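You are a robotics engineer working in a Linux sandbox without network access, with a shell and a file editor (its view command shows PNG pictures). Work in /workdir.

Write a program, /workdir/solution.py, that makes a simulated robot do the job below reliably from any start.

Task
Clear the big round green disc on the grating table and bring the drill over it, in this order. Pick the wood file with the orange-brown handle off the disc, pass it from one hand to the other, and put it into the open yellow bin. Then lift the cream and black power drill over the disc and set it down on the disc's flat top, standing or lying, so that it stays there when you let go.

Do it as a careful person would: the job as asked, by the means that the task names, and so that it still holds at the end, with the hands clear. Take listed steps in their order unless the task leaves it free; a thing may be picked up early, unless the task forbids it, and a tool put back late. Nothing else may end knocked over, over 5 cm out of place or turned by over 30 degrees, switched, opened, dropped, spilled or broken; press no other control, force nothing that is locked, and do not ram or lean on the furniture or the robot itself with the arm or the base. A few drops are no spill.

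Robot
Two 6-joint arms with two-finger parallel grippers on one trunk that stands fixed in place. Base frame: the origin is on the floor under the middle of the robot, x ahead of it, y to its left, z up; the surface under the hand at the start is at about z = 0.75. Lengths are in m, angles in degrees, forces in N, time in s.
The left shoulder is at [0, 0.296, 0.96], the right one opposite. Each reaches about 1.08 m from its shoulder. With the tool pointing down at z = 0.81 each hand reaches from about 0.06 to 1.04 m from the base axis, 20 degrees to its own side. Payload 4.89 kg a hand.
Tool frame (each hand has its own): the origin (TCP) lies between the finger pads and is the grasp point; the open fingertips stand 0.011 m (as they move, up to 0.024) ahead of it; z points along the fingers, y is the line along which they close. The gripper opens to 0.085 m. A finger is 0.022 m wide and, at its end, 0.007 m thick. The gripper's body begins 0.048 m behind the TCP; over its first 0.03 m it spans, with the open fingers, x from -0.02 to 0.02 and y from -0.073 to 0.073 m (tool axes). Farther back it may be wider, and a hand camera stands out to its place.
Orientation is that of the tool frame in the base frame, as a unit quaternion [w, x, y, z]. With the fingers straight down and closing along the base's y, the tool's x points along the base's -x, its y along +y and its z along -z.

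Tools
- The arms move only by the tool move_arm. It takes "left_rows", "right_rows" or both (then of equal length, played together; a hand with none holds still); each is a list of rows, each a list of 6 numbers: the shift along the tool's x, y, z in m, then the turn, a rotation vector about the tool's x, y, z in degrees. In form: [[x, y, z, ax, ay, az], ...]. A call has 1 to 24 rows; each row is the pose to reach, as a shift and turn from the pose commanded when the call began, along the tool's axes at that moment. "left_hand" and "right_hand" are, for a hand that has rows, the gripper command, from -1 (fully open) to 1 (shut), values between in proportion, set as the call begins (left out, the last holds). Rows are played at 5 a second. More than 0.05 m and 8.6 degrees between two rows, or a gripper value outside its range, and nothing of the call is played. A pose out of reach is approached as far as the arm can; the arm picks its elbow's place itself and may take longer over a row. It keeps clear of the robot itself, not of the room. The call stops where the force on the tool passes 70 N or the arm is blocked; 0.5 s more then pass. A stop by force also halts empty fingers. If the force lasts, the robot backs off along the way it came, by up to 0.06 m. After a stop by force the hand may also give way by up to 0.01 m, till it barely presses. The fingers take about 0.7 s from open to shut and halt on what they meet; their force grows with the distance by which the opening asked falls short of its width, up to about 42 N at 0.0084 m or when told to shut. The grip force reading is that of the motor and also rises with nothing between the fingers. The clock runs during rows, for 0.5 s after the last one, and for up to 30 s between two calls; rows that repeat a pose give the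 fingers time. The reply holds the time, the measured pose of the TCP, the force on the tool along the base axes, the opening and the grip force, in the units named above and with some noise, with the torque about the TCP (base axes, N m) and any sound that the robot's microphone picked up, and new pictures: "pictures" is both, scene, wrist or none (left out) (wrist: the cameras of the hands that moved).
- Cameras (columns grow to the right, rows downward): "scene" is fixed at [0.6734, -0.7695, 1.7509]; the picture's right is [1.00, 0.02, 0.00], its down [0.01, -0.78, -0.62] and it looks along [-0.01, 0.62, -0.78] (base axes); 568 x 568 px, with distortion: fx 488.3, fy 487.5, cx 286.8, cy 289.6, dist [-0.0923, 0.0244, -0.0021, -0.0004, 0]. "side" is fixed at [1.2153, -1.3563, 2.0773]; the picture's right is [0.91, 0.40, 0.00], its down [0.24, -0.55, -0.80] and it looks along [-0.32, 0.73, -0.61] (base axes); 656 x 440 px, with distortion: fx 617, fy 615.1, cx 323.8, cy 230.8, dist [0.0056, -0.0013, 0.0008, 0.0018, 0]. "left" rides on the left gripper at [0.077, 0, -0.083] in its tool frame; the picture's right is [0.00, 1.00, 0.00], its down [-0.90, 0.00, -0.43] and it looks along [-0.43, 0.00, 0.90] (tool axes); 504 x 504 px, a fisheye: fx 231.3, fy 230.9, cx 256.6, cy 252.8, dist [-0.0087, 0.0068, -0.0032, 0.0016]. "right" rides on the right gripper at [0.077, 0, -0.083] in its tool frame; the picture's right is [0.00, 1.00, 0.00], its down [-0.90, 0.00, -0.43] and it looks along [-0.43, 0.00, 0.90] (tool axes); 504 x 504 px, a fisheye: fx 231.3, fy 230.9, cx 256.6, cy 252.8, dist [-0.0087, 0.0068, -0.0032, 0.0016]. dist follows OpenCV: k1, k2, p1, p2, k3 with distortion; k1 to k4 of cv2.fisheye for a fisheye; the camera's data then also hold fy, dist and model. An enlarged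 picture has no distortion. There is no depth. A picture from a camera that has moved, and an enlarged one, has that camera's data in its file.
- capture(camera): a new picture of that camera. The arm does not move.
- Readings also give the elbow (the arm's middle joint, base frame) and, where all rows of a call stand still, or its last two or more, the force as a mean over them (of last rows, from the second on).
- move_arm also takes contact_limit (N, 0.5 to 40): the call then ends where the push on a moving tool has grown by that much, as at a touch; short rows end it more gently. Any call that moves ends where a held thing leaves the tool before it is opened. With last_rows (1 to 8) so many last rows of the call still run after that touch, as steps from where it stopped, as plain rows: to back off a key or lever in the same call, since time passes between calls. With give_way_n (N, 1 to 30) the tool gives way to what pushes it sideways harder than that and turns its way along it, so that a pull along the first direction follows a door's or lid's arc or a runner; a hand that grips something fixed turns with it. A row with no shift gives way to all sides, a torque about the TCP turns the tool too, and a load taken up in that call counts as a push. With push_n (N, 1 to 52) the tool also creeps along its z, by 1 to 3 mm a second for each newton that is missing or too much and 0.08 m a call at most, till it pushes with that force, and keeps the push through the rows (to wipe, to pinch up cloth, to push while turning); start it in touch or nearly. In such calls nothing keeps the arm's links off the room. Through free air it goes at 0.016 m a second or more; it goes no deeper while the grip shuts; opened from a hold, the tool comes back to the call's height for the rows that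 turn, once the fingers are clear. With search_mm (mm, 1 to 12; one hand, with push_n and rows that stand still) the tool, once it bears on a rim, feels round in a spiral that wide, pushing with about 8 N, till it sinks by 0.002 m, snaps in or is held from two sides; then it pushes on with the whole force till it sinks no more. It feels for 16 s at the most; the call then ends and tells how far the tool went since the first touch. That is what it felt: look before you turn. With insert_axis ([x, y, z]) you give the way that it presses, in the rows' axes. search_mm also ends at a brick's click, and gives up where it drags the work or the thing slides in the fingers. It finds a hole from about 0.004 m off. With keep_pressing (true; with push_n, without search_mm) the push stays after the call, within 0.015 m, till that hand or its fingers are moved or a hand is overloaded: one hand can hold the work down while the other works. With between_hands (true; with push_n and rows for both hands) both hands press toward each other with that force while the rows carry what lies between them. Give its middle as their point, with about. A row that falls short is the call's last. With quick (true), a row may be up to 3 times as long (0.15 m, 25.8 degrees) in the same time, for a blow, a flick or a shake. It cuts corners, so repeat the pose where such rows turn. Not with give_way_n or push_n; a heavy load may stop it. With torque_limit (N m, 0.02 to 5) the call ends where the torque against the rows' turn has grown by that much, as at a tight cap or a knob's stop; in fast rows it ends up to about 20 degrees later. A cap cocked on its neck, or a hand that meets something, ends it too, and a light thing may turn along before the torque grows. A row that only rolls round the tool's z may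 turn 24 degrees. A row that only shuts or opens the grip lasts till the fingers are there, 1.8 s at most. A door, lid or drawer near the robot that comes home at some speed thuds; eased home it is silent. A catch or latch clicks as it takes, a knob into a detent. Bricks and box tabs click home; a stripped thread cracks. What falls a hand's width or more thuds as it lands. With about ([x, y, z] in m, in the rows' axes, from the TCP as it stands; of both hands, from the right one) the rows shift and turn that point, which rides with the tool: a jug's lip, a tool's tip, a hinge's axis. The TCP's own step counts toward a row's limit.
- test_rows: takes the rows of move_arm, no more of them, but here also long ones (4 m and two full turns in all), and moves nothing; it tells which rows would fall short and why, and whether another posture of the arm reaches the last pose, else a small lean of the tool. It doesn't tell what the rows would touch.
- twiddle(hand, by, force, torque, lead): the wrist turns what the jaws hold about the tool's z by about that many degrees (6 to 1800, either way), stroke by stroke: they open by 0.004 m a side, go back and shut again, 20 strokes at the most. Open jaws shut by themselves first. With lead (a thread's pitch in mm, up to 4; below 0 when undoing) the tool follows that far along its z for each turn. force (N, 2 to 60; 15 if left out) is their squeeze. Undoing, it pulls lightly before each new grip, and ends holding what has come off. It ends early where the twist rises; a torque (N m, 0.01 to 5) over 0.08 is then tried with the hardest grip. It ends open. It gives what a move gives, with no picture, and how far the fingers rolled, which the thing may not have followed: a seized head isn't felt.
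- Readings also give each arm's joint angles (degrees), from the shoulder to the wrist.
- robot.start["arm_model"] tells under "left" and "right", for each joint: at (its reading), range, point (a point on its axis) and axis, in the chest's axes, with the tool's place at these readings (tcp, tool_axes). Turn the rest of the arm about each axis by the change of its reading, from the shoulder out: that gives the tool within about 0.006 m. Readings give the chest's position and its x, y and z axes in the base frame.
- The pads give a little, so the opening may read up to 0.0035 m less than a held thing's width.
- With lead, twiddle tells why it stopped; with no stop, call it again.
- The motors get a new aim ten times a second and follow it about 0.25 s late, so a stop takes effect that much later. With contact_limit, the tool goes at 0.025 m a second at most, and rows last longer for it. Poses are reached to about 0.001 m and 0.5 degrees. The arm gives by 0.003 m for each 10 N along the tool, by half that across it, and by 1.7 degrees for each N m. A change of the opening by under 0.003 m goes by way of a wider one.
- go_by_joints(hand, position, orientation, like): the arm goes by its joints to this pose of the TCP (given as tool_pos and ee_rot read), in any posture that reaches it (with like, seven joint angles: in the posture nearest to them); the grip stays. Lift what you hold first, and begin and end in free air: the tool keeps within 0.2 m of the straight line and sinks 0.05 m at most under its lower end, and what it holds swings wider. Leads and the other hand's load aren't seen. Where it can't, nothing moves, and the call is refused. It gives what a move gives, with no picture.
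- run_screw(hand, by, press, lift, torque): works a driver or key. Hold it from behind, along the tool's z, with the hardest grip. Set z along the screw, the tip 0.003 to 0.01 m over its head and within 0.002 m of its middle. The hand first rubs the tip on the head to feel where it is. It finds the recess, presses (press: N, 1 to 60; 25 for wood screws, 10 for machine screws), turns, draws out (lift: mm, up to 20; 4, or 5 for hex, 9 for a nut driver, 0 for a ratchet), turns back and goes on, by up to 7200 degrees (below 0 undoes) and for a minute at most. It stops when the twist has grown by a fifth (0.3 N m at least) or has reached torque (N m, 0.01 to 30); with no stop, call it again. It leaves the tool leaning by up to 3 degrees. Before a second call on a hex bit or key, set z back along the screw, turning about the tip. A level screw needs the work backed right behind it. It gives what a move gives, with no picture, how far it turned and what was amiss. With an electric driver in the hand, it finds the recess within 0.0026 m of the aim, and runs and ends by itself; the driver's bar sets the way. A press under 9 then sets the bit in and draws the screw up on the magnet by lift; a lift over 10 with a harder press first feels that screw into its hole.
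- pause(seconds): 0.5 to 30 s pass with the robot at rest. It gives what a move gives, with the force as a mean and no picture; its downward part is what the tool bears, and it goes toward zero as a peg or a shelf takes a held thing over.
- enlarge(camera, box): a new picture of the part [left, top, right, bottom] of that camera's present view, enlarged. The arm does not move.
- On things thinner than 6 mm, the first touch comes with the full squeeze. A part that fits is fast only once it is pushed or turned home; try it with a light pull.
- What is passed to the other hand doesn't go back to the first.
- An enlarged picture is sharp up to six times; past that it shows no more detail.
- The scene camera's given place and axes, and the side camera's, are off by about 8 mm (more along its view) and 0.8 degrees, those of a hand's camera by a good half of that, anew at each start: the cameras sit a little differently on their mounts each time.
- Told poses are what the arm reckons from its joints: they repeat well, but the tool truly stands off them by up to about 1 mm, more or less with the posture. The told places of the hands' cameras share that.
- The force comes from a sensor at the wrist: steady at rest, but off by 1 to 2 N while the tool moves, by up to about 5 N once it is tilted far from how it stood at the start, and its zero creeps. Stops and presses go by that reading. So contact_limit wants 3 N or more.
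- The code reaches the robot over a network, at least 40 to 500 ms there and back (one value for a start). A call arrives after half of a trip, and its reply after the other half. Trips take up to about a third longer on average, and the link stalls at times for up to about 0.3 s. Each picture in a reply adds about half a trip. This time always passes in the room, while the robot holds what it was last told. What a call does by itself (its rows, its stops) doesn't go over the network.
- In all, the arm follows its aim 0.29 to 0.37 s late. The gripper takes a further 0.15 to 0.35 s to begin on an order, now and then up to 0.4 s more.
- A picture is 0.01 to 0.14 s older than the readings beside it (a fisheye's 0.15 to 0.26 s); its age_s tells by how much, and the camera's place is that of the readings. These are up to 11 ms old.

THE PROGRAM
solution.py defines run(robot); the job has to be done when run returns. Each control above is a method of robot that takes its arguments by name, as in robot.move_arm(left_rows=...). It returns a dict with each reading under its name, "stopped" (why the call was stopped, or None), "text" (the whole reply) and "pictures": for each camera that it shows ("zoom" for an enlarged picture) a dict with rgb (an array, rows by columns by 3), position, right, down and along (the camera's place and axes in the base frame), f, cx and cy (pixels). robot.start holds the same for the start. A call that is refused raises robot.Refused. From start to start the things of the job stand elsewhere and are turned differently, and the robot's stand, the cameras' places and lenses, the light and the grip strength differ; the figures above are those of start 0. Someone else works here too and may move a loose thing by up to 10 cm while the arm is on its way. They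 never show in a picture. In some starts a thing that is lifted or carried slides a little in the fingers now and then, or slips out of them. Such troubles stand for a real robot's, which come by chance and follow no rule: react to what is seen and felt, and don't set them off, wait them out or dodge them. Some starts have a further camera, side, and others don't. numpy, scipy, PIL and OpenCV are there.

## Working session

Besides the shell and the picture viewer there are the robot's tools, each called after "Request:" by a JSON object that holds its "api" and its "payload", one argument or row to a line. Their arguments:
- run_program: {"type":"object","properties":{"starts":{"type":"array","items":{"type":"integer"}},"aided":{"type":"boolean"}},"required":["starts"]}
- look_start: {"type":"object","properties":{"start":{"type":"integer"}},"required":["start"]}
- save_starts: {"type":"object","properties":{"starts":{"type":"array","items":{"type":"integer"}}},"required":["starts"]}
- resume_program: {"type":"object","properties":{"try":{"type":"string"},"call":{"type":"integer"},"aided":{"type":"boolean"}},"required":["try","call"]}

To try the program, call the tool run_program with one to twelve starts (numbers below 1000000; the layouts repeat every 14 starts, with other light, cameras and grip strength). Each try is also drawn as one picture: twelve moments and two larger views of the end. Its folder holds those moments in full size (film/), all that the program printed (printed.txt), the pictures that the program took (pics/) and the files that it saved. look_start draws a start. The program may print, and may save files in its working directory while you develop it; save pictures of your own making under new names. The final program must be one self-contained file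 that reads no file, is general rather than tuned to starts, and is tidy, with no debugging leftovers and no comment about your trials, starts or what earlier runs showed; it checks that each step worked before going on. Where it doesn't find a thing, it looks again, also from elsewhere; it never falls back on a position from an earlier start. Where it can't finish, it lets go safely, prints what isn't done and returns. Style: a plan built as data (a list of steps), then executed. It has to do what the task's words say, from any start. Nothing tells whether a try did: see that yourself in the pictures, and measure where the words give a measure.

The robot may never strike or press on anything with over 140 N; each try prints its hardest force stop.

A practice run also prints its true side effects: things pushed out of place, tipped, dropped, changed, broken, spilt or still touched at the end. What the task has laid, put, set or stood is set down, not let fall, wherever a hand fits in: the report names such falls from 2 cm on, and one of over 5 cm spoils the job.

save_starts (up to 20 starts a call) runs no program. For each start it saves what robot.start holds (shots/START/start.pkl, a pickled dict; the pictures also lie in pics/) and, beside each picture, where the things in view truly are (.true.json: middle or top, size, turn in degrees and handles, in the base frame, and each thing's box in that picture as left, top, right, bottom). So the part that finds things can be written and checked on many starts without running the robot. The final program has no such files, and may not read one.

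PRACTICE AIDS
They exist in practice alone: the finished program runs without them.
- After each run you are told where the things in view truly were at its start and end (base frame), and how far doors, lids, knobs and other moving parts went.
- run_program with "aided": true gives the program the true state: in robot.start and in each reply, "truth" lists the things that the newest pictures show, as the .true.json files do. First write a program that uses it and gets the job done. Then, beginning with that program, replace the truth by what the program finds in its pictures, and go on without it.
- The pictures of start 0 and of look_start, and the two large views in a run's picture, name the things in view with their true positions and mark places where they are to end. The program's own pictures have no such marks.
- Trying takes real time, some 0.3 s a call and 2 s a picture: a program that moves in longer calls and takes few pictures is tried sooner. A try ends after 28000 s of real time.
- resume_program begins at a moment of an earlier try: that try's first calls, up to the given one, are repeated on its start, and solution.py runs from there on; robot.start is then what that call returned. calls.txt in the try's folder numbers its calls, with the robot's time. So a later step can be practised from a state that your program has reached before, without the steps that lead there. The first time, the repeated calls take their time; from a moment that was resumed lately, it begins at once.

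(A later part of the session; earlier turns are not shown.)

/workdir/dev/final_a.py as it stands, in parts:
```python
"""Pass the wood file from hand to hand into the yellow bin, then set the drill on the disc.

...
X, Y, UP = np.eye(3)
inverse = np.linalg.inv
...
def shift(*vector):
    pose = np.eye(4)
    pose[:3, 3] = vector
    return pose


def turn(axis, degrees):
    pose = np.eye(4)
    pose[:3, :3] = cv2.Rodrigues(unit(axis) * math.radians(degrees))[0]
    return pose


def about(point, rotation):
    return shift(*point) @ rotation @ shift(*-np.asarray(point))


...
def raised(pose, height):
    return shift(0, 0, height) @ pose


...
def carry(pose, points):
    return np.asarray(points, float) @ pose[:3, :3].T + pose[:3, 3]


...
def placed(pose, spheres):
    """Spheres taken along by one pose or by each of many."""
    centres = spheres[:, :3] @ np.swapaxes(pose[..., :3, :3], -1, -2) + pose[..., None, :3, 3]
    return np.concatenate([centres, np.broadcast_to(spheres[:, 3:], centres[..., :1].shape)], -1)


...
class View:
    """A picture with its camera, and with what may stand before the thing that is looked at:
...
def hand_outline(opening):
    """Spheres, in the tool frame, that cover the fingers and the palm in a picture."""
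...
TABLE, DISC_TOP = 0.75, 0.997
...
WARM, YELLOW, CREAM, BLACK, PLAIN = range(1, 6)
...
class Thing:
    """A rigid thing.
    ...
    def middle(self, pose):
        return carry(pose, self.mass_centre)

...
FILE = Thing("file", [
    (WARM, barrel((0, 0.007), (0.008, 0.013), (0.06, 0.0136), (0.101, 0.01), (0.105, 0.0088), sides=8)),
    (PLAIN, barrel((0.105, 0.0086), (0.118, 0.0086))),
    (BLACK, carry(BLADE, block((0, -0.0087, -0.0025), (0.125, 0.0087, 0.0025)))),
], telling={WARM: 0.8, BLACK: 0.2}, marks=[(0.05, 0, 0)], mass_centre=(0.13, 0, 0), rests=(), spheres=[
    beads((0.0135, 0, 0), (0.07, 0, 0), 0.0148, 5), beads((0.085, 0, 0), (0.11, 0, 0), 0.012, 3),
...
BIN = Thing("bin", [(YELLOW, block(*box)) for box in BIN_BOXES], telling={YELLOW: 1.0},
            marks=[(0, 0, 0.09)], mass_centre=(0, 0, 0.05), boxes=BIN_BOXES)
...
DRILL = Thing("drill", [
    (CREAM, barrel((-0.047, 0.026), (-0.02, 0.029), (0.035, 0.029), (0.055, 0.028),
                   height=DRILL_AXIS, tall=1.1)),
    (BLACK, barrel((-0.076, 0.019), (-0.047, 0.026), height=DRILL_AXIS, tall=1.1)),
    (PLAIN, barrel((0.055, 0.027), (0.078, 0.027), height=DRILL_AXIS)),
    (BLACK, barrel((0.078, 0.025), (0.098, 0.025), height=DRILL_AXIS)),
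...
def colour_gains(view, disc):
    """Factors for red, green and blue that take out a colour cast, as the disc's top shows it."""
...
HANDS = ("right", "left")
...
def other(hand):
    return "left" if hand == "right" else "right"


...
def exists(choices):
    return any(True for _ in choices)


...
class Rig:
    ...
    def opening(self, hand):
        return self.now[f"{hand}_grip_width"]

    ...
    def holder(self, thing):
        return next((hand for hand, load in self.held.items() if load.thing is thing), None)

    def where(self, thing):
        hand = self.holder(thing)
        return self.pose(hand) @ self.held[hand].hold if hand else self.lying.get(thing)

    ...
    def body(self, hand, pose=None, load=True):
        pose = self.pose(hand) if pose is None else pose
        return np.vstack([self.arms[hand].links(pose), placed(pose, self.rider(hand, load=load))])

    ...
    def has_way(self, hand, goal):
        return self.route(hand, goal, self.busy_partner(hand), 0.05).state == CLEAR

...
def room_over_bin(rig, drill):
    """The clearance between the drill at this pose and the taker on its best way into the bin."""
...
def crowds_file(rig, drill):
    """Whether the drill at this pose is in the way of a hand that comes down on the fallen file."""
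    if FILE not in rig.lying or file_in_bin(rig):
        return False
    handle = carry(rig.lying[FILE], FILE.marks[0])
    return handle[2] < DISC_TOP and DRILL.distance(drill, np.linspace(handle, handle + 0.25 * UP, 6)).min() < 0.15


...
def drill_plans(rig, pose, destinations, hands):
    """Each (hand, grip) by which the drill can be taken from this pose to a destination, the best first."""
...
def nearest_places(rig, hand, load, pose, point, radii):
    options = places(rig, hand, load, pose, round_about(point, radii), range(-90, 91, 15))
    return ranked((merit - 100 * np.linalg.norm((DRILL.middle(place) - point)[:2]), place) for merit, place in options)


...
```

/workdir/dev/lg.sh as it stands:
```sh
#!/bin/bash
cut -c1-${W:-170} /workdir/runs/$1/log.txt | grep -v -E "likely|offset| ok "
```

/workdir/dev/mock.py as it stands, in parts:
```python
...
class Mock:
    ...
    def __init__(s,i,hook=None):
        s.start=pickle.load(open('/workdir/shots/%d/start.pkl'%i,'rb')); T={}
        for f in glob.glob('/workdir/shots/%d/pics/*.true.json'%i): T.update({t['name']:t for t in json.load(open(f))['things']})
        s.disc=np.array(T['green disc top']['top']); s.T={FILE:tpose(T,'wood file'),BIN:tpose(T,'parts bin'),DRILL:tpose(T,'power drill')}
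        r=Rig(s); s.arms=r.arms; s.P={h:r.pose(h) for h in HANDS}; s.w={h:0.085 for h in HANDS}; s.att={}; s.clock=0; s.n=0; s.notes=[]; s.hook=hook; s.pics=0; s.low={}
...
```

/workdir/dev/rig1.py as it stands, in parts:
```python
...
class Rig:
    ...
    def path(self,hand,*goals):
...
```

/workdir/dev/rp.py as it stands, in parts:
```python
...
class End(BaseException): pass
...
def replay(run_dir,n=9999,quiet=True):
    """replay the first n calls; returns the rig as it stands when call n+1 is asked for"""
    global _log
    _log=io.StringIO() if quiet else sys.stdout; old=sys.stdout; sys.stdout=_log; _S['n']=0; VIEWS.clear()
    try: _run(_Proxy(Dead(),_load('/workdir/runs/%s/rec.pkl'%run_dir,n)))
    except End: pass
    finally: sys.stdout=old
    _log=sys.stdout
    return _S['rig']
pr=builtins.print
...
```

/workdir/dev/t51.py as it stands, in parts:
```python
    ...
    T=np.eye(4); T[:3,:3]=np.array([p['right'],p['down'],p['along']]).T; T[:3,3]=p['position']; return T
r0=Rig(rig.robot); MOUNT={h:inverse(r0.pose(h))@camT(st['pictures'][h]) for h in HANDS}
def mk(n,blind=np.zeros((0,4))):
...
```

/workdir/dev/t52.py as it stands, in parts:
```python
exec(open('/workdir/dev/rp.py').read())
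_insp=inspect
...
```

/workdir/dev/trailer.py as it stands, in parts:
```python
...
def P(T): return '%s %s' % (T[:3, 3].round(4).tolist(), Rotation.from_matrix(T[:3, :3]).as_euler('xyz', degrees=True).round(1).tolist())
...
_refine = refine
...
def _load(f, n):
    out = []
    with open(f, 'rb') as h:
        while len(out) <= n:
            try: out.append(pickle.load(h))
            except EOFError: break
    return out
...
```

```bash
cd /workdir; cat dev/ed.py; cat > /tmp/e1.py <<'E'
import sys; sys.path.insert(0,'/workdir/dev')
from ed import *
E
ls runs/*/rec.pkl | wc -l; grep -h -E "found file" runs/0{14,15,17,18,19,20}_*/log.txt | wc -l; grep -E "found file" runs/0{14,15,17,18,19,20}_*/log.txt | cut -c6-150
```

```text
def sub(f,a,b):
    f='/workdir/dev/parts/'+f
    s=open(f).read(); assert s.count(a)==1,(f,a,s.count(a)); open(f,'w').write(s.replace(a,b))
def cut(f,a,b,new):
    """replace from the start of a up to (not including) b"""
    f='/workdir/dev/parts/'+f
    s=open(f).read(); assert s.count(a)==1,(f,a,s.count(a)); i=s.index(a); j=s.index(b,i+1) if b else len(s); open(f,'w').write(s[:i]+new+s[j:])
57
67
014_start42/log.txt:[74 150]  found file [0.719, 0.047, 0.763] truth [0.719, 0.043, 0.762] 74.0 114 [0.735, 0.788]
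014_start42/log.txt:[85 172]  NOT found file [0.719, 0.038, 0.763] truth [0.719, 0.043, 0.762] 74.0 114 [0.735, 0.788]
014_start42/log.txt:[87 199]  NOT found file [0.719, 0.038, 0.763] truth [0.719, 0.043, 0.762] 74.0 114 [0.735, 0.788]
014_start42/log.txt:[89 221]  NOT found file [0.719, 0.038, 0.763] truth [0.719, 0.043, 0.762] 74.0 114 [0.735, 0.788]
014_start42/log.txt:[91 245]  NOT found file [0.719, 0.038, 0.763] truth [0.719, 0.043, 0.762] 74.0 114 [0.735, 0.788]
014_start42/log.txt:[93 267]  NOT found file [0.719, 0.038, 0.763] truth [0.719, 0.043, 0.762] 74.0 114 [0.735, 0.788]
014_start42/log.txt:[95 290]  NOT found file [0.719, 0.038, 0.763] truth [0.719, 0.043, 0.762] 74.0 114 [0.735, 0.788]
014_start45/log.txt:[78 168]  found file [0.812, 0.235, 0.851] truth [0.81, 0.23, 0.828] -118.0 133 [0.745, 0.91]
014_start45/log.txt:[95 213]  found file [0.813, 0.229, 0.825] truth [0.81, 0.23, 0.828] -118.0 133 [0.745, 0.91]
014_start45/log.txt:[128 299]  found file [0.711, -0.257, 1.01] truth [0.708, -0.257, 1.013] -114.0 49 [0.991, 1.034]
014_start45/log.txt:[145 344]  found file [0.711, -0.258, 1.01] truth [0.708, -0.257, 1.013] -114.0 49 [0.991, 1.034]
014_start45/log.txt:[162 389]  found file [0.712, -0.257, 1.01] truth [0.708, -0.257, 1.013] -114.0 49 [0.991, 1.034]
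014_start45/log.txt:[179 434]  found file [0.711, -0.257, 1.01] truth [0.708, -0.257, 1.013] -114.0 49 [0.991, 1.034]
014_start45/log.txt:[196 480]  found file [0.711, -0.257, 1.01] truth [0.708, -0.257, 1.013] -114.0 49 [0.991, 1.034]
014_start46/log.txt:[65 128]  found file [0.615, -0.067, 0.763] truth [0.619, -0.07, 0.762] -177.0 111 [0.736, 0.787]
014_start49/log.txt:[65 139]  found file [0.76, 0.217, 0.763] truth [0.759, 0.218, 0.759] -1.0 148 [0.727, 0.791]
014_start53/log.txt:[65 122]  found file [0.582, 0.309, 0.817] truth [0.576, 0.313, 0.833] -109.0 143 [0.748, 0.918]
015_start55/log.txt:[44 78]  found file [0.727, -0.322, 1.01] truth [0.728, -0.32, 1.011] 168.0 76 [0.991, 1.031]
015_start58/log.txt:[71 171]  found file [0.575, -0.31, 1.01] truth [0.575, -0.309, 1.012] 70.0 4 [0.995, 1.029]
017_start56/log.txt:[38 78]  found file [0.857, -0.331, 1.01] truth [0.855, -0.33, 1.012] 89.0 4 [0.995, 1.029]
017_start58/log.txt:[38 79]  found file [0.574, -0.312, 1.01] truth [0.575, -0.309, 1.012] 70.0 4 [0.995, 1.029]
017_start60/log.txt:[38 82]  found file [0.638, -0.353, 1.01] truth [0.638, -0.351, 1.012] 172.0 4 [0.995, 1.029]
017_start61/log.txt:[37 65]  found file [0.704, -0.279, 1.01] truth [0.705, -0.279, 1.013] 148.0 22 [0.992, 1.033]
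017_start65/log.txt:[38 72]  found file [0.799, -0.481, 1.01] truth [0.799, -0.48, 1.012] -3.0 4 [0.995, 1.029]
017_start66/log.txt:[38 85]  found file [0.614, -0.54, 1.01] truth [0.614, -0.538, 1.011] -156.0 5 [0.993, 1.029]
017_start66/log.txt:[54 122]  found file [0.614, -0.54, 1.01] truth [0.614, -0.538, 1.011] -156.0 5 [0.993, 1.029]
017_start66/log.txt:[88 218]  found file [0.539, 0.171, 0.811] truth [0.537, 0.17, 0.817] -77.0 152 [0.749, 0.886]
018_start70/log.txt:[38 65]  found file [0.856, -0.331, 1.01] truth [0.855, -0.33, 1.012] 89.0 4 [0.995, 1.029]
018_start70/log.txt:[49 91]  found file [0.82, -0.298, 1.01] truth [0.818, -0.298, 1.012] 86.0 4 [0.995, 1.029]
018_start70/log.txt:[81 171]  found file [0.524, 0.113, 0.815] truth [0.525, 0.114, 0.812] 23.0 71 [0.743, 0.88]
018_start72/log.txt:[38 62]  found file [0.574, -0.31, 1.01] truth [0.575, -0.309, 1.012] 70.0 4 [0.995, 1.029]
018_start72/log.txt:[72 148]  found file [0.588, 0.076, 0.798] truth [0.589, 0.078, 0.79] 172.0 159 [0.732, 0.848]
018_start73/log.txt:[38 64]  found file [0.627, -0.287, 1.01] truth [0.625, -0.285, 1.012] 75.0 4 [0.995, 1.029]
018_start73/log.txt:[79 158]  found file [0.878, 0.325, 0.835] truth [0.801, 0.264, 0.832] -146.0 118 [0.745, 0.918]
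018_start75/log.txt:[37 63]  found file [0.703, -0.376, 1.01] truth [0.701, -0.372, 1.012] 141.0 4 [0.995, 1.029]
018_start75/log.txt:[91 198]  found file [0.757, 0.01, 0.763] truth [0.729, 0.014, 0.832] 28.0 132 [0.741, 0.923]
018_start77/log.txt:[37 64]  found file [0.849, -0.334, 1.01] truth [0.85, -0.334, 1.012] 83.0 4 [0.995, 1.029]
018_start77/log.txt:[69 143]  found file [0.417, 0.093, 0.763] truth [0.419, 0.094, 0.757] 164.0 15 [0.725, 0.79]
018_start77/log.txt:[91 197]  found file [0.648, 0.397, 0.803] truth [0.652, 0.4, 0.794] 175.0 165 [0.75, 0.838]
018_start80/log.txt:[38 79]  found file [0.615, -0.538, 1.01] truth [0.614, -0.538, 1.011] -156.0 5 [0.993, 1.029]
018_start80/log.txt:[70 164]  found file [0.521, 0.181, 0.763] truth [0.522, 0.181, 0.766] -69.0 106 [0.742, 0.79]
018_start82/log.txt:[38 63]  found file [0.656, -0.298, 1.01] truth [0.657, -0.297, 1.012] 97.0 4 [0.995, 1.029]
018_start82/log.txt:[70 141]  found file [0.699, 0.113, 0.763] truth [0.698, 0.108, 0.762] 48.0 112 [0.736, 0.787]
018_start82/log.txt:[88 190]  found file [0.707, 0.073, 0.763] truth [0.707, 0.071, 0.765] 37.0 59 [0.744, 0.785]
018_start82/log.txt:[120 262]  found file [0.682, 0.056, 0.763] truth [0.679, 0.054, 0.765] 37.0 40 [0.743, 0.787]
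018_start83/log.txt:[38 67]  found file [0.76, -0.289, 1.01] truth [0.758, -0.288, 1.012] 175.0 4 [0.995, 1.029]
018_start83/log.txt:[72 158]  found file [0.8, 0.378, 0.763] truth [0.796, 0.378, 0.764] 122.0 130 [0.734, 0.794]
019_start75/log.txt:[91 223]  found file [0.726, 0.011, 0.837] truth [0.729, 0.014, 0.832] 28.0 132 [0.741, 0.923]
019_start75/log.txt:[110 270]  found file [0.81, 0.349, 0.763] truth [0.808, 0.351, 0.76] 14.0 130 [0.73, 0.79]
020_start85/log.txt:[104 225]  NOT found file [0.64, 0.101, 1.081] truth [0.171, -0.183, 0.042] 179.0 156 [-0.006, 0.09]
020_start85/log.txt:[138 309]  NOT found file [0.64, 0.101, 1.081] truth [0.174, -0.185, 0.04] 180.0 156 [-0.006, 0.086]
020_start85/log.txt:[164 366]  NOT found file [0.64, 0.101, 1.081] truth [0.176, -0.187, 0.039] -179.0 156 [-0.006, 0.084]
020_start85/log.txt:[188 418]  NOT found file [0.64, 0.101, 1.081] truth [0.177, -0.189, 0.038] -178.0 155 [-0.006, 0.082]
020_start85/log.txt:[221 496]  NOT found file [0.64, 0.101, 1.081] truth [0.177, -0.194, 0.036] -176.0 153 [-0.006, 0.079]
020_start85/log.txt:[241 536]  NOT found file [0.64, 0.101, 1.081] truth [0.177, -0.197, 0.035] -175.0 150 [-0.007, 0.076]
020_start85/log.txt:[263 583]  NOT found file [0.64, 0.101, 1.081] truth [0.179, -0.257, 0.015] -173.0 31 [-0.006, 0.037]
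020_start85/log.txt:[289 641]  NOT found file [0.64, 0.101, 1.081] truth [0.179, -0.257, 0.015] -173.0 31 [-0.006, 0.037]
020_start87/log.txt:[38 72]  found file [0.625, -0.283, 1.01] truth [0.625, -0.285, 1.012] 75.0 4 [0.995, 1.029]
020_start87/log.txt:[71 158]  found file [0.877, 0.262, 0.797] truth [0.877, 0.265, 0.793] 35.0 167 [0.751, 0.835]
020_start88/log.txt:[38 71]  found file [0.679, -0.421, 1.01] truth [0.68, -0.415, 1.011] 154.0 76 [0.991, 1.031]
020_start88/log.txt:[70 149]  found file [0.748, -0.06, 0.763] truth [0.607, -0.07, 0.765] -179.0 64 [0.744, 0.785]
020_start90/log.txt:[68 152]  found file [0.819, 0.321, 0.845] truth [0.821, 0.325, 0.834] 64.0 52 [0.745, 0.922]
020_start90/log.txt:[84 193]  found file [0.824, 0.32, 0.84] truth [0.824, 0.325, 0.833] 63.0 53 [0.745, 0.92]
020_start90/log.txt:[100 234]  found file [0.832, 0.31, 0.828] truth [0.834, 0.313, 0.821] 62.0 28 [0.75, 0.891]
020_start92/log.txt:[65 143]  found file [0.768, 0.175, 0.835] truth [0.764, 0.177, 0.833] -107.0 40 [0.747, 0.919]
020_start96/log.txt:[38 78]  found file [0.627, -0.342, 1.01] truth [0.627, -0.34, 1.011] 88.0 76 [0.991, 1.031]
020_start96/log.txt:[70 165]  found file [0.816, -0.012, 0.763] truth [0.814, -0.013, 0.76] 11.0 139 [0.728, 0.791]
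```

```bash
cd /workdir; cat > dev/t53.py <<'E'
exec(open('/workdir/dev/rp.py').read())
data=[]
for run in ['014_start42','014_start46','014_start49','018_start77','018_start82','020_start88','020_start96','019_start75','018_start80','018_start83']:
    try: rig=replay(run,20)
    except Exception as e: pr(run,e); continue
    if len(rig.colour_gains)<3: pr(run,'no gains'); continue
    rec=_load('/workdir/runs/%s/rec.pkl'%run,9999); now={}; T={}
    for n,(name,kw,r) in enumerate(rec):
        now={**now,**r}
        for t in r.get('truth') or ():
            if 'centre' in t: T[t['name']]=t
        if name!='capture' or kw['camera'] not in HANDS: continue
        t=[t for t in r.get('truth') or () if t['name']=='wood file']
        if not t or t[0]['centre'][2]>0.77: continue
        t=t[0]; h=kw['camera']; rig.now=now
        if min(rig.opening(x) for x in HANDS)<0.033: continue
        b=T['parts bin']; bp=shift(*b['centre'][:2],TABLE)@turn(UP,b['yaw'])
        inbin=np.all(np.abs(carry(inverse(bp),t['centre'])[:2])<(0.07,0.11))
        tool=rig.pose(h)
        v=View(r['pictures'][h],tool[:3,:3]@rig.camera_offsets[h],rig.colour_gains[h],np.vstack([placed(tool,hand_outline(rig.opening(h))),rig.body(other(h),load=False)]),bp)
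        pose=shift(*t['centre'][:2],TABLE)@turn(UP,t['yaw'])@shift(-0.1225,0,0)@FILE.rests[0]
        data.append((run,n,inbin,v.__dict__,pose))
pickle.dump(data,open('/workdir/dev/flip.pkl','wb')); pr(len(data))
E
python3 dev/t53.py 2>&1 | tail -5
cat > dev/t54.py <<'E'
exec(open('/workdir/dev/rp.py').read())
HANDLE=Thing('handle',[(WARM,FILE.corners[FILE.slices[0]])],telling={WARM:1.0},marks=[],mass_centre=(0.052,0,0))
for run,n,inbin,d,pose in pickle.load(open('/workdir/dev/flip.pkl','rb')):
    v=View.__new__(View); v.__dict__=d
    dist=np.linalg.norm(carry(pose,(0.05,0,0))-v.position)
    if dist>0.6: continue
    fl=about(carry(pose,(0.052,0,0)),turn(UP,180))@pose
    a,b=(_refine(FILE,[v],p) for p in (pose,fl))
    if a.shown<0.6: continue
    c,e=(_refine(HANDLE,[v],p,(0,1,2,5),reach=0.02) for p in (pose,fl))
    pr(run,n,'bin' if inbin else '   ','d %.2f'%dist,'full %.2f %.2f'%(a.agreement,b.agreement),'handle agr %.3f %.3f ev ratio %.3f'%(c.agreement,e.agreement,c.evidence/max(e.evidence,1)), 'X' if a.agreement<b.agreement else '', 'H' if c.evidence<e.evidence else '')
E
python3 dev/t54.py 2>&1 | tail -70
```

```text
014_start42 'scene'
014_start46 'scene'
014_start49 'scene'
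90
018_start77 67     d 0.54 full 0.77 0.78 handle agr 0.849 0.834 ev ratio 1.016 X 
018_start77 69     d 0.39 full 0.90 0.81 handle agr 0.919 0.925 ev ratio 0.994  H
018_start77 71     d 0.25 full 0.85 0.85 handle agr 0.889 0.883 ev ratio 1.003 X 
018_start77 74     d 0.21 full 0.88 0.69 handle agr 0.884 0.868 ev ratio 1.032  
018_start77 119 bin d 0.32 full 0.87 0.70 handle agr 0.846 0.811 ev ratio 1.039  
018_start77 120 bin d 0.32 full 0.87 0.70 handle agr 0.846 0.819 ev ratio 1.038  
018_start82 68     d 0.44 full 0.85 0.71 handle agr 0.849 0.819 ev ratio 1.030  
018_start82 70     d 0.52 full 0.65 0.56 handle agr 0.733 0.741 ev ratio 0.989  H
018_start82 72     d 0.21 full 0.90 0.76 handle agr 0.915 0.850 ev ratio 1.072  
018_start82 75     d 0.16 full 0.88 0.73 handle agr 0.906 0.832 ev ratio 1.092  
018_start82 78     d 0.14 full 0.85 0.67 handle agr 0.895 0.819 ev ratio 1.090  
018_start82 85     d 0.41 full 0.82 0.73 handle agr 0.866 0.849 ev ratio 1.016  
018_start82 88     d 0.43 full 0.79 0.78 handle agr 0.859 0.828 ev ratio 1.034  
018_start82 90     d 0.19 full 0.91 0.74 handle agr 0.906 0.883 ev ratio 1.025  
018_start82 93     d 0.13 full 0.91 0.73 handle agr 0.910 0.882 ev ratio 1.030  
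018_start82 96     d 0.11 full 0.90 0.72 handle agr 0.926 0.886 ev ratio 1.045  
018_start82 103     d 0.21 full 0.92 0.74 handle agr 0.901 0.866 ev ratio 1.039  
018_start82 105     d 0.19 full 0.88 0.70 handle agr 0.870 0.843 ev ratio 1.032  
018_start82 108     d 0.13 full 0.92 0.71 handle agr 0.894 0.862 ev ratio 1.043  
018_start82 111     d 0.11 full 0.91 0.69 handle agr 0.893 0.868 ev ratio 1.036  
018_start82 118     d 0.40 full 0.84 0.75 handle agr 0.870 0.849 ev ratio 1.025  
018_start82 120     d 0.43 full 0.82 0.76 handle agr 0.831 0.840 ev ratio 0.996  H
018_start82 123     d 0.19 full 0.88 0.72 handle agr 0.860 0.851 ev ratio 1.016  
018_start82 126     d 0.13 full 0.91 0.71 handle agr 0.888 0.854 ev ratio 1.044  
018_start82 129     d 0.11 full 0.91 0.69 handle agr 0.900 0.863 ev ratio 1.047  
018_start82 136     d 0.20 full 0.94 0.78 handle agr 0.929 0.878 ev ratio 1.057  
018_start82 138     d 0.19 full 0.93 0.85 handle agr 0.936 0.892 ev ratio 1.044  
018_start82 141     d 0.13 full 0.95 0.82 handle agr 0.939 0.881 ev ratio 1.063  
018_start82 144     d 0.11 full 0.95 0.77 handle agr 0.935 0.869 ev ratio 1.073  
018_start82 151     d 0.20 full 0.93 0.84 handle agr 0.936 0.891 ev ratio 1.046  
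018_start82 153     d 0.19 full 0.94 0.85 handle agr 0.937 0.895 ev ratio 1.045  
018_start82 156     d 0.14 full 0.95 0.83 handle agr 0.940 0.885 ev ratio 1.060  
018_start82 159     d 0.11 full 0.94 0.77 handle agr 0.933 0.868 ev ratio 1.072  
018_start82 166     d 0.20 full 0.93 0.84 handle agr 0.935 0.889 ev ratio 1.048  
018_start82 168     d 0.19 full 0.93 0.85 handle agr 0.937 0.893 ev ratio 1.045  
018_start82 171     d 0.14 full 0.95 0.82 handle agr 0.940 0.883 ev ratio 1.061  
018_start82 174     d 0.11 full 0.95 0.77 handle agr 0.933 0.870 ev ratio 1.071  
018_start82 181     d 0.20 full 0.93 0.84 handle agr 0.935 0.890 ev ratio 1.047  
020_start88 68     d 0.49 full 0.79 0.81 handle agr 0.804 0.804 ev ratio 1.003 X 
020_start88 70     d 0.55 full 0.91 0.91 handle agr 0.913 0.900 ev ratio 1.013 X 
020_start88 74     d 0.43 full 0.70 0.65 handle agr 0.733 0.738 ev ratio 0.992  H
020_start88 76     d 0.39 full 0.71 0.70 handle agr 0.767 0.770 ev ratio 0.997  H
020_start88 78     d 0.37 full 0.60 0.72 handle agr 0.771 0.784 ev ratio 0.984 X H
020_start96 68     d 0.46 full 0.88 0.78 handle agr 0.889 0.850 ev ratio 1.042  
020_start96 70     d 0.54 full 0.76 0.85 handle agr 0.881 0.848 ev ratio 1.037 X 
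020_start96 73     d 0.39 full 0.79 0.72 handle agr 0.816 0.802 ev ratio 1.020  
020_start96 75     d 0.35 full 0.72 0.71 handle agr 0.853 0.825 ev ratio 1.035  
020_start96 77     d 0.33 full 0.60 0.52 handle agr 0.676 0.672 ev ratio 1.009  
019_start75 108     d 0.43 full 0.76 0.79 handle agr 0.903 0.849 ev ratio 1.061 X 
019_start75 110     d 0.44 full 0.83 0.76 handle agr 0.889 0.845 ev ratio 1.044  
019_start75 112     d 0.18 full 0.82 0.83 handle agr 0.918 0.862 ev ratio 1.064 X 
019_start75 115     d 0.12 full 0.83 0.88 handle agr 0.916 0.856 ev ratio 1.068 X 
019_start75 118     d 0.09 full 0.88 0.69 handle agr 0.928 0.864 ev ratio 1.068  
019_start75 132 bin d 0.31 full 0.83 0.73 handle agr 0.807 0.794 ev ratio 1.017  
019_start75 133 bin d 0.31 full 0.83 0.73 handle agr 0.812 0.795 ev ratio 1.017  
019_start75 137 bin d 0.42 full 0.70 0.51 handle agr 0.661 0.759 ev ratio 0.887  H
018_start80 68 bin d 0.41 full 0.80 0.71 handle agr 0.829 0.786 ev ratio 1.044  
018_start80 70 bin d 0.45 full 0.82 0.75 handle agr 0.832 0.830 ev ratio 1.007  
018_start83 70 bin d 0.45 full 0.84 0.79 handle agr 0.849 0.832 ev ratio 1.021  
018_start83 72 bin d 0.41 full 0.81 0.66 handle agr 0.785 0.792 ev ratio 0.991  H
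```

```bash
cd /workdir; W=140 dev/lg.sh 020_start96 | sed -n '/DROP/,$p' | head -24; cat > dev/t55.py <<'E'
exec(open('/workdir/dev/rp.py').read())
rig=replay('020_start96',int(sys.argv[1]))
pr(rig.held.keys(), P(rig.lying[FILE]), rig.disc, P(rig.lying[BIN]))
hand=rig.holder(DRILL)
if hand:
    load=rig.held[hand]; pose=rig.where(DRILL)
    ps=nearest_places(rig,hand,load,pose,DRILL.middle(pose),(0.04,0.08,0.14)); pr(len(ps))
    for p in ps[:400]:
        if not crowds_file(rig,p) and room_over_bin(rig,p)>0.035: pr(P(p), exists(drill_plans(rig,p,disc_places,[rig.giver])), rig.has_way(hand,raised(p@inverse(load.hold),0.025)))
E
python3 dev/t55.py 82 2>&1 | tail -12 | cut -c1-200
```

```text
[63 146]   DROP file [0.5282, -0.0637, 1.0947] [153.6, 2.3, 29.4]
[64 146]   >> ['heard: thud'] [([-0.3, -0.1, -1.2], 0.0852)]
[65 154] ## Setback in 'put the file into the bin': the file slipped out of the left hand
[65 154] STEP find the bin, the file and the drill
[70 165]  two sides ['0.83', '0.83', '0.81', '0.85', '0.81', '0.81', '0.64', '0.70', '0.00'] 0.86 [0.6971, -0.0428, 0.764] [0.0, 0.4, 14.4]
[70 165]  found file [0.816, -0.012, 0.763] truth [0.814, -0.013, 0.76] 11.0 139 [0.728, 0.791]
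[70 165] STEP pick up the file
[73 179]  recheck drill agr 0.85 shown 0.98 moved 7.0 [0.8877, 0.0584, 0.75] [0.0, 0.0, -179.1]
[75 184]  recheck drill agr 0.86 shown 0.93 moved 0.8 [0.887, 0.0581, 0.75] [0.0, 0.0, -179.2]
[77 187]  recheck drill agr 0.84 shown 0.83 moved 14.3 [0.8884, 0.0574, 0.75] [0.0, 0.0, -175.7]
[79 194] ## Setback in 'pick up the file': there is no way to set the drill down
[79 194] STEP make room over the bin
[79 194] ## Setback in 'make room over the bin': there is no way to set the drill down
[79 194] STEP make room over the bin
[79 194] ## Setback in 'make room over the bin': there is no way to set the drill down
[79 194] STEP make room over the bin
[79 194] ## Setback in 'make room over the bin': there is no way to set the drill down
[79 194] STEP make room over the bin
[79 194] ## Setback in 'make room over the bin': there is no way to set the drill down
[79 194] STEP make room over the bin
[79 194] ## Setback in 'make room over the bin': there is no way to set the drill down
[79 194] STEP make room over the bin
[79 194] ## Setback in 'make room over the bin': there is no way to set the drill down
[79 194] STEP make room over the bin
[0.6751, -0.2649, 0.997] [-0.0, 0.0, 165.8] True True
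[0.673, -0.4902, 0.997] [-0.0, 0.0, 150.8] True True
[0.5584, -0.4153, 0.997] [-0.0, 0.0, 45.8] True True
[0.6751, -0.3249, 0.997] [-0.0, 0.0, 165.8] True True
[0.5865, -0.3622, 0.997] [-0.0, 0.0, 60.8] True True
[0.7317, -0.3483, 0.997] [-0.0, 0.0, 165.8] True True
[0.6185, -0.3483, 0.997] [-0.0, 0.0, 165.8] True True
[0.5761, -0.3059, 0.997] [-0.0, 0.0, 165.8] True True
[0.5359, -0.5098, 0.997] [-0.0, 0.0, 30.8] True True
[0.533, -0.4102, 0.997] [-0.0, 0.0, 150.8] True True
[0.7741, -0.3059, 0.997] [-0.0, 0.0, 165.8] True True
[0.772, -0.5092, 0.997] [-0.0, 0.0, 150.8] True True
```

```bash
cd /workdir; cat > dev/t55.py <<'E'
exec(open('/workdir/dev/rp.py').read())
_sd=set_down
def set_down(rig,hand,poses,hover):
    if rig.held[hand].thing is DRILL and not OUT:
        load=rig.held[hand]; pose=rig.where(DRILL)
        OUT.append('%s hold %s pose %s file %s bin %s'%(hand,P(load.hold),P(pose),P(rig.lying[FILE]),P(rig.lying[BIN])))
        ps=nearest_places(rig,hand,load,pose,DRILL.middle(pose),(0.04,0.08,0.14)); OUT.append(str(len(ps)))
        for p in ps:
            if not crowds_file(rig,p) and room_over_bin(rig,p)>0.035: OUT.append(str((P(p), exists(drill_plans(rig,p,disc_places,[rig.giver])), rig.has_way(hand,raised(p@inverse(load.hold),0.025)))))
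        raise End()
    return _sd(rig,hand,poses,hover)
OUT=[]
rig=replay('020_start96',90)
pr('\n'.join(OUT[:14]))
E
python3 dev/t55.py 2>&1 | tail -14 | cut -c1-260; cat dev/t46.py | head -40; cat dev/f46.py
```

```text
right hold [-0.081, 0.0, 0.1884] [180.0, 35.2, 180.0] pose [0.8872, 0.0591, 0.7745] [-0.0, -0.3, -179.3] file [0.6971, -0.0428, 0.764] [0.0, 0.4, 14.4] bin [0.6549, 0.2181, 0.75] [0.0, 0.0, -43.3]
33
# mock: the taker drops the file on the way to the bin; it lands flat somewhere below
exec(open('/workdir/dev/mock.py').read().split("if __name__")[0])
import random
def trial_drop(seed):
    R=random.Random(seed); i=seed%14; left=[R.choice([0.05,0.1,0.15,0.2,0.25,0.3])]
    def hook(s,h):
        if left and h=='left' and 'into the bin' in _S['step'] and h in s.att and np.linalg.norm((FILE.middle(s.T[FILE])-s.T[BIN][:3,3])[:2])<left[0]:
            left.pop(); s.att.pop(h); s.w[h]=0.0; p=s.T[FILE]; yaw=math.degrees(math.atan2(p[1,0],p[0,0]))
            for k in range(2000):
                w=0.04+k*0.0002; at=FILE.middle(p)*(1,1,0)+[R.gauss(0,w),R.gauss(0,w),0]; ondisc=np.linalg.norm((at-s.disc)[:2])<0.2
                q=shift(*at+UP*(DISC_TOP if ondisc else TABLE))@turn(UP,yaw+R.gauss(0,35))@shift(-0.13,0,0)@FILE.rests[0]; sp=placed(q,FILE.spheres)
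                gaps=[(disc_distance(sp[:,:3]-s.disc)-sp[:,3]).min()+0.015]+[(t.distance(s.T[t],sp[:,:3])-sp[:,3]).min() for t in (BIN,DRILL)]
                if at[0]>0.42 and (ondisc or min(gaps)>0.003): break
            s.T[FILE]=q; s.notes.append('%s gaps %s'%(at[:2].round(2).tolist(),(1000*np.array(gaps)).round().astype(int).tolist())); return True
    trial(i,hook,verbose=len(sys.argv)==2)
for a in sys.argv[1:]: builtins.print('seed',a,end=' '); trial_drop(int(a))
import sys,re
for l in sys.stdin:
    l=re.sub(r"Setback in '[^']*':",'',l); l=re.sub(r", 'rel [a-z]* -?\d+'",'',l); l=l.replace('the file slipped out of the left hand','SLIP').replace('there is no way to','NOWAY').replace('bring the file into the bin','bin').replace('"',''); l=re.sub(r'pics\d+ |@\d+|calls\d+ |arm14 ','',l); print(l.strip()[:190])
```

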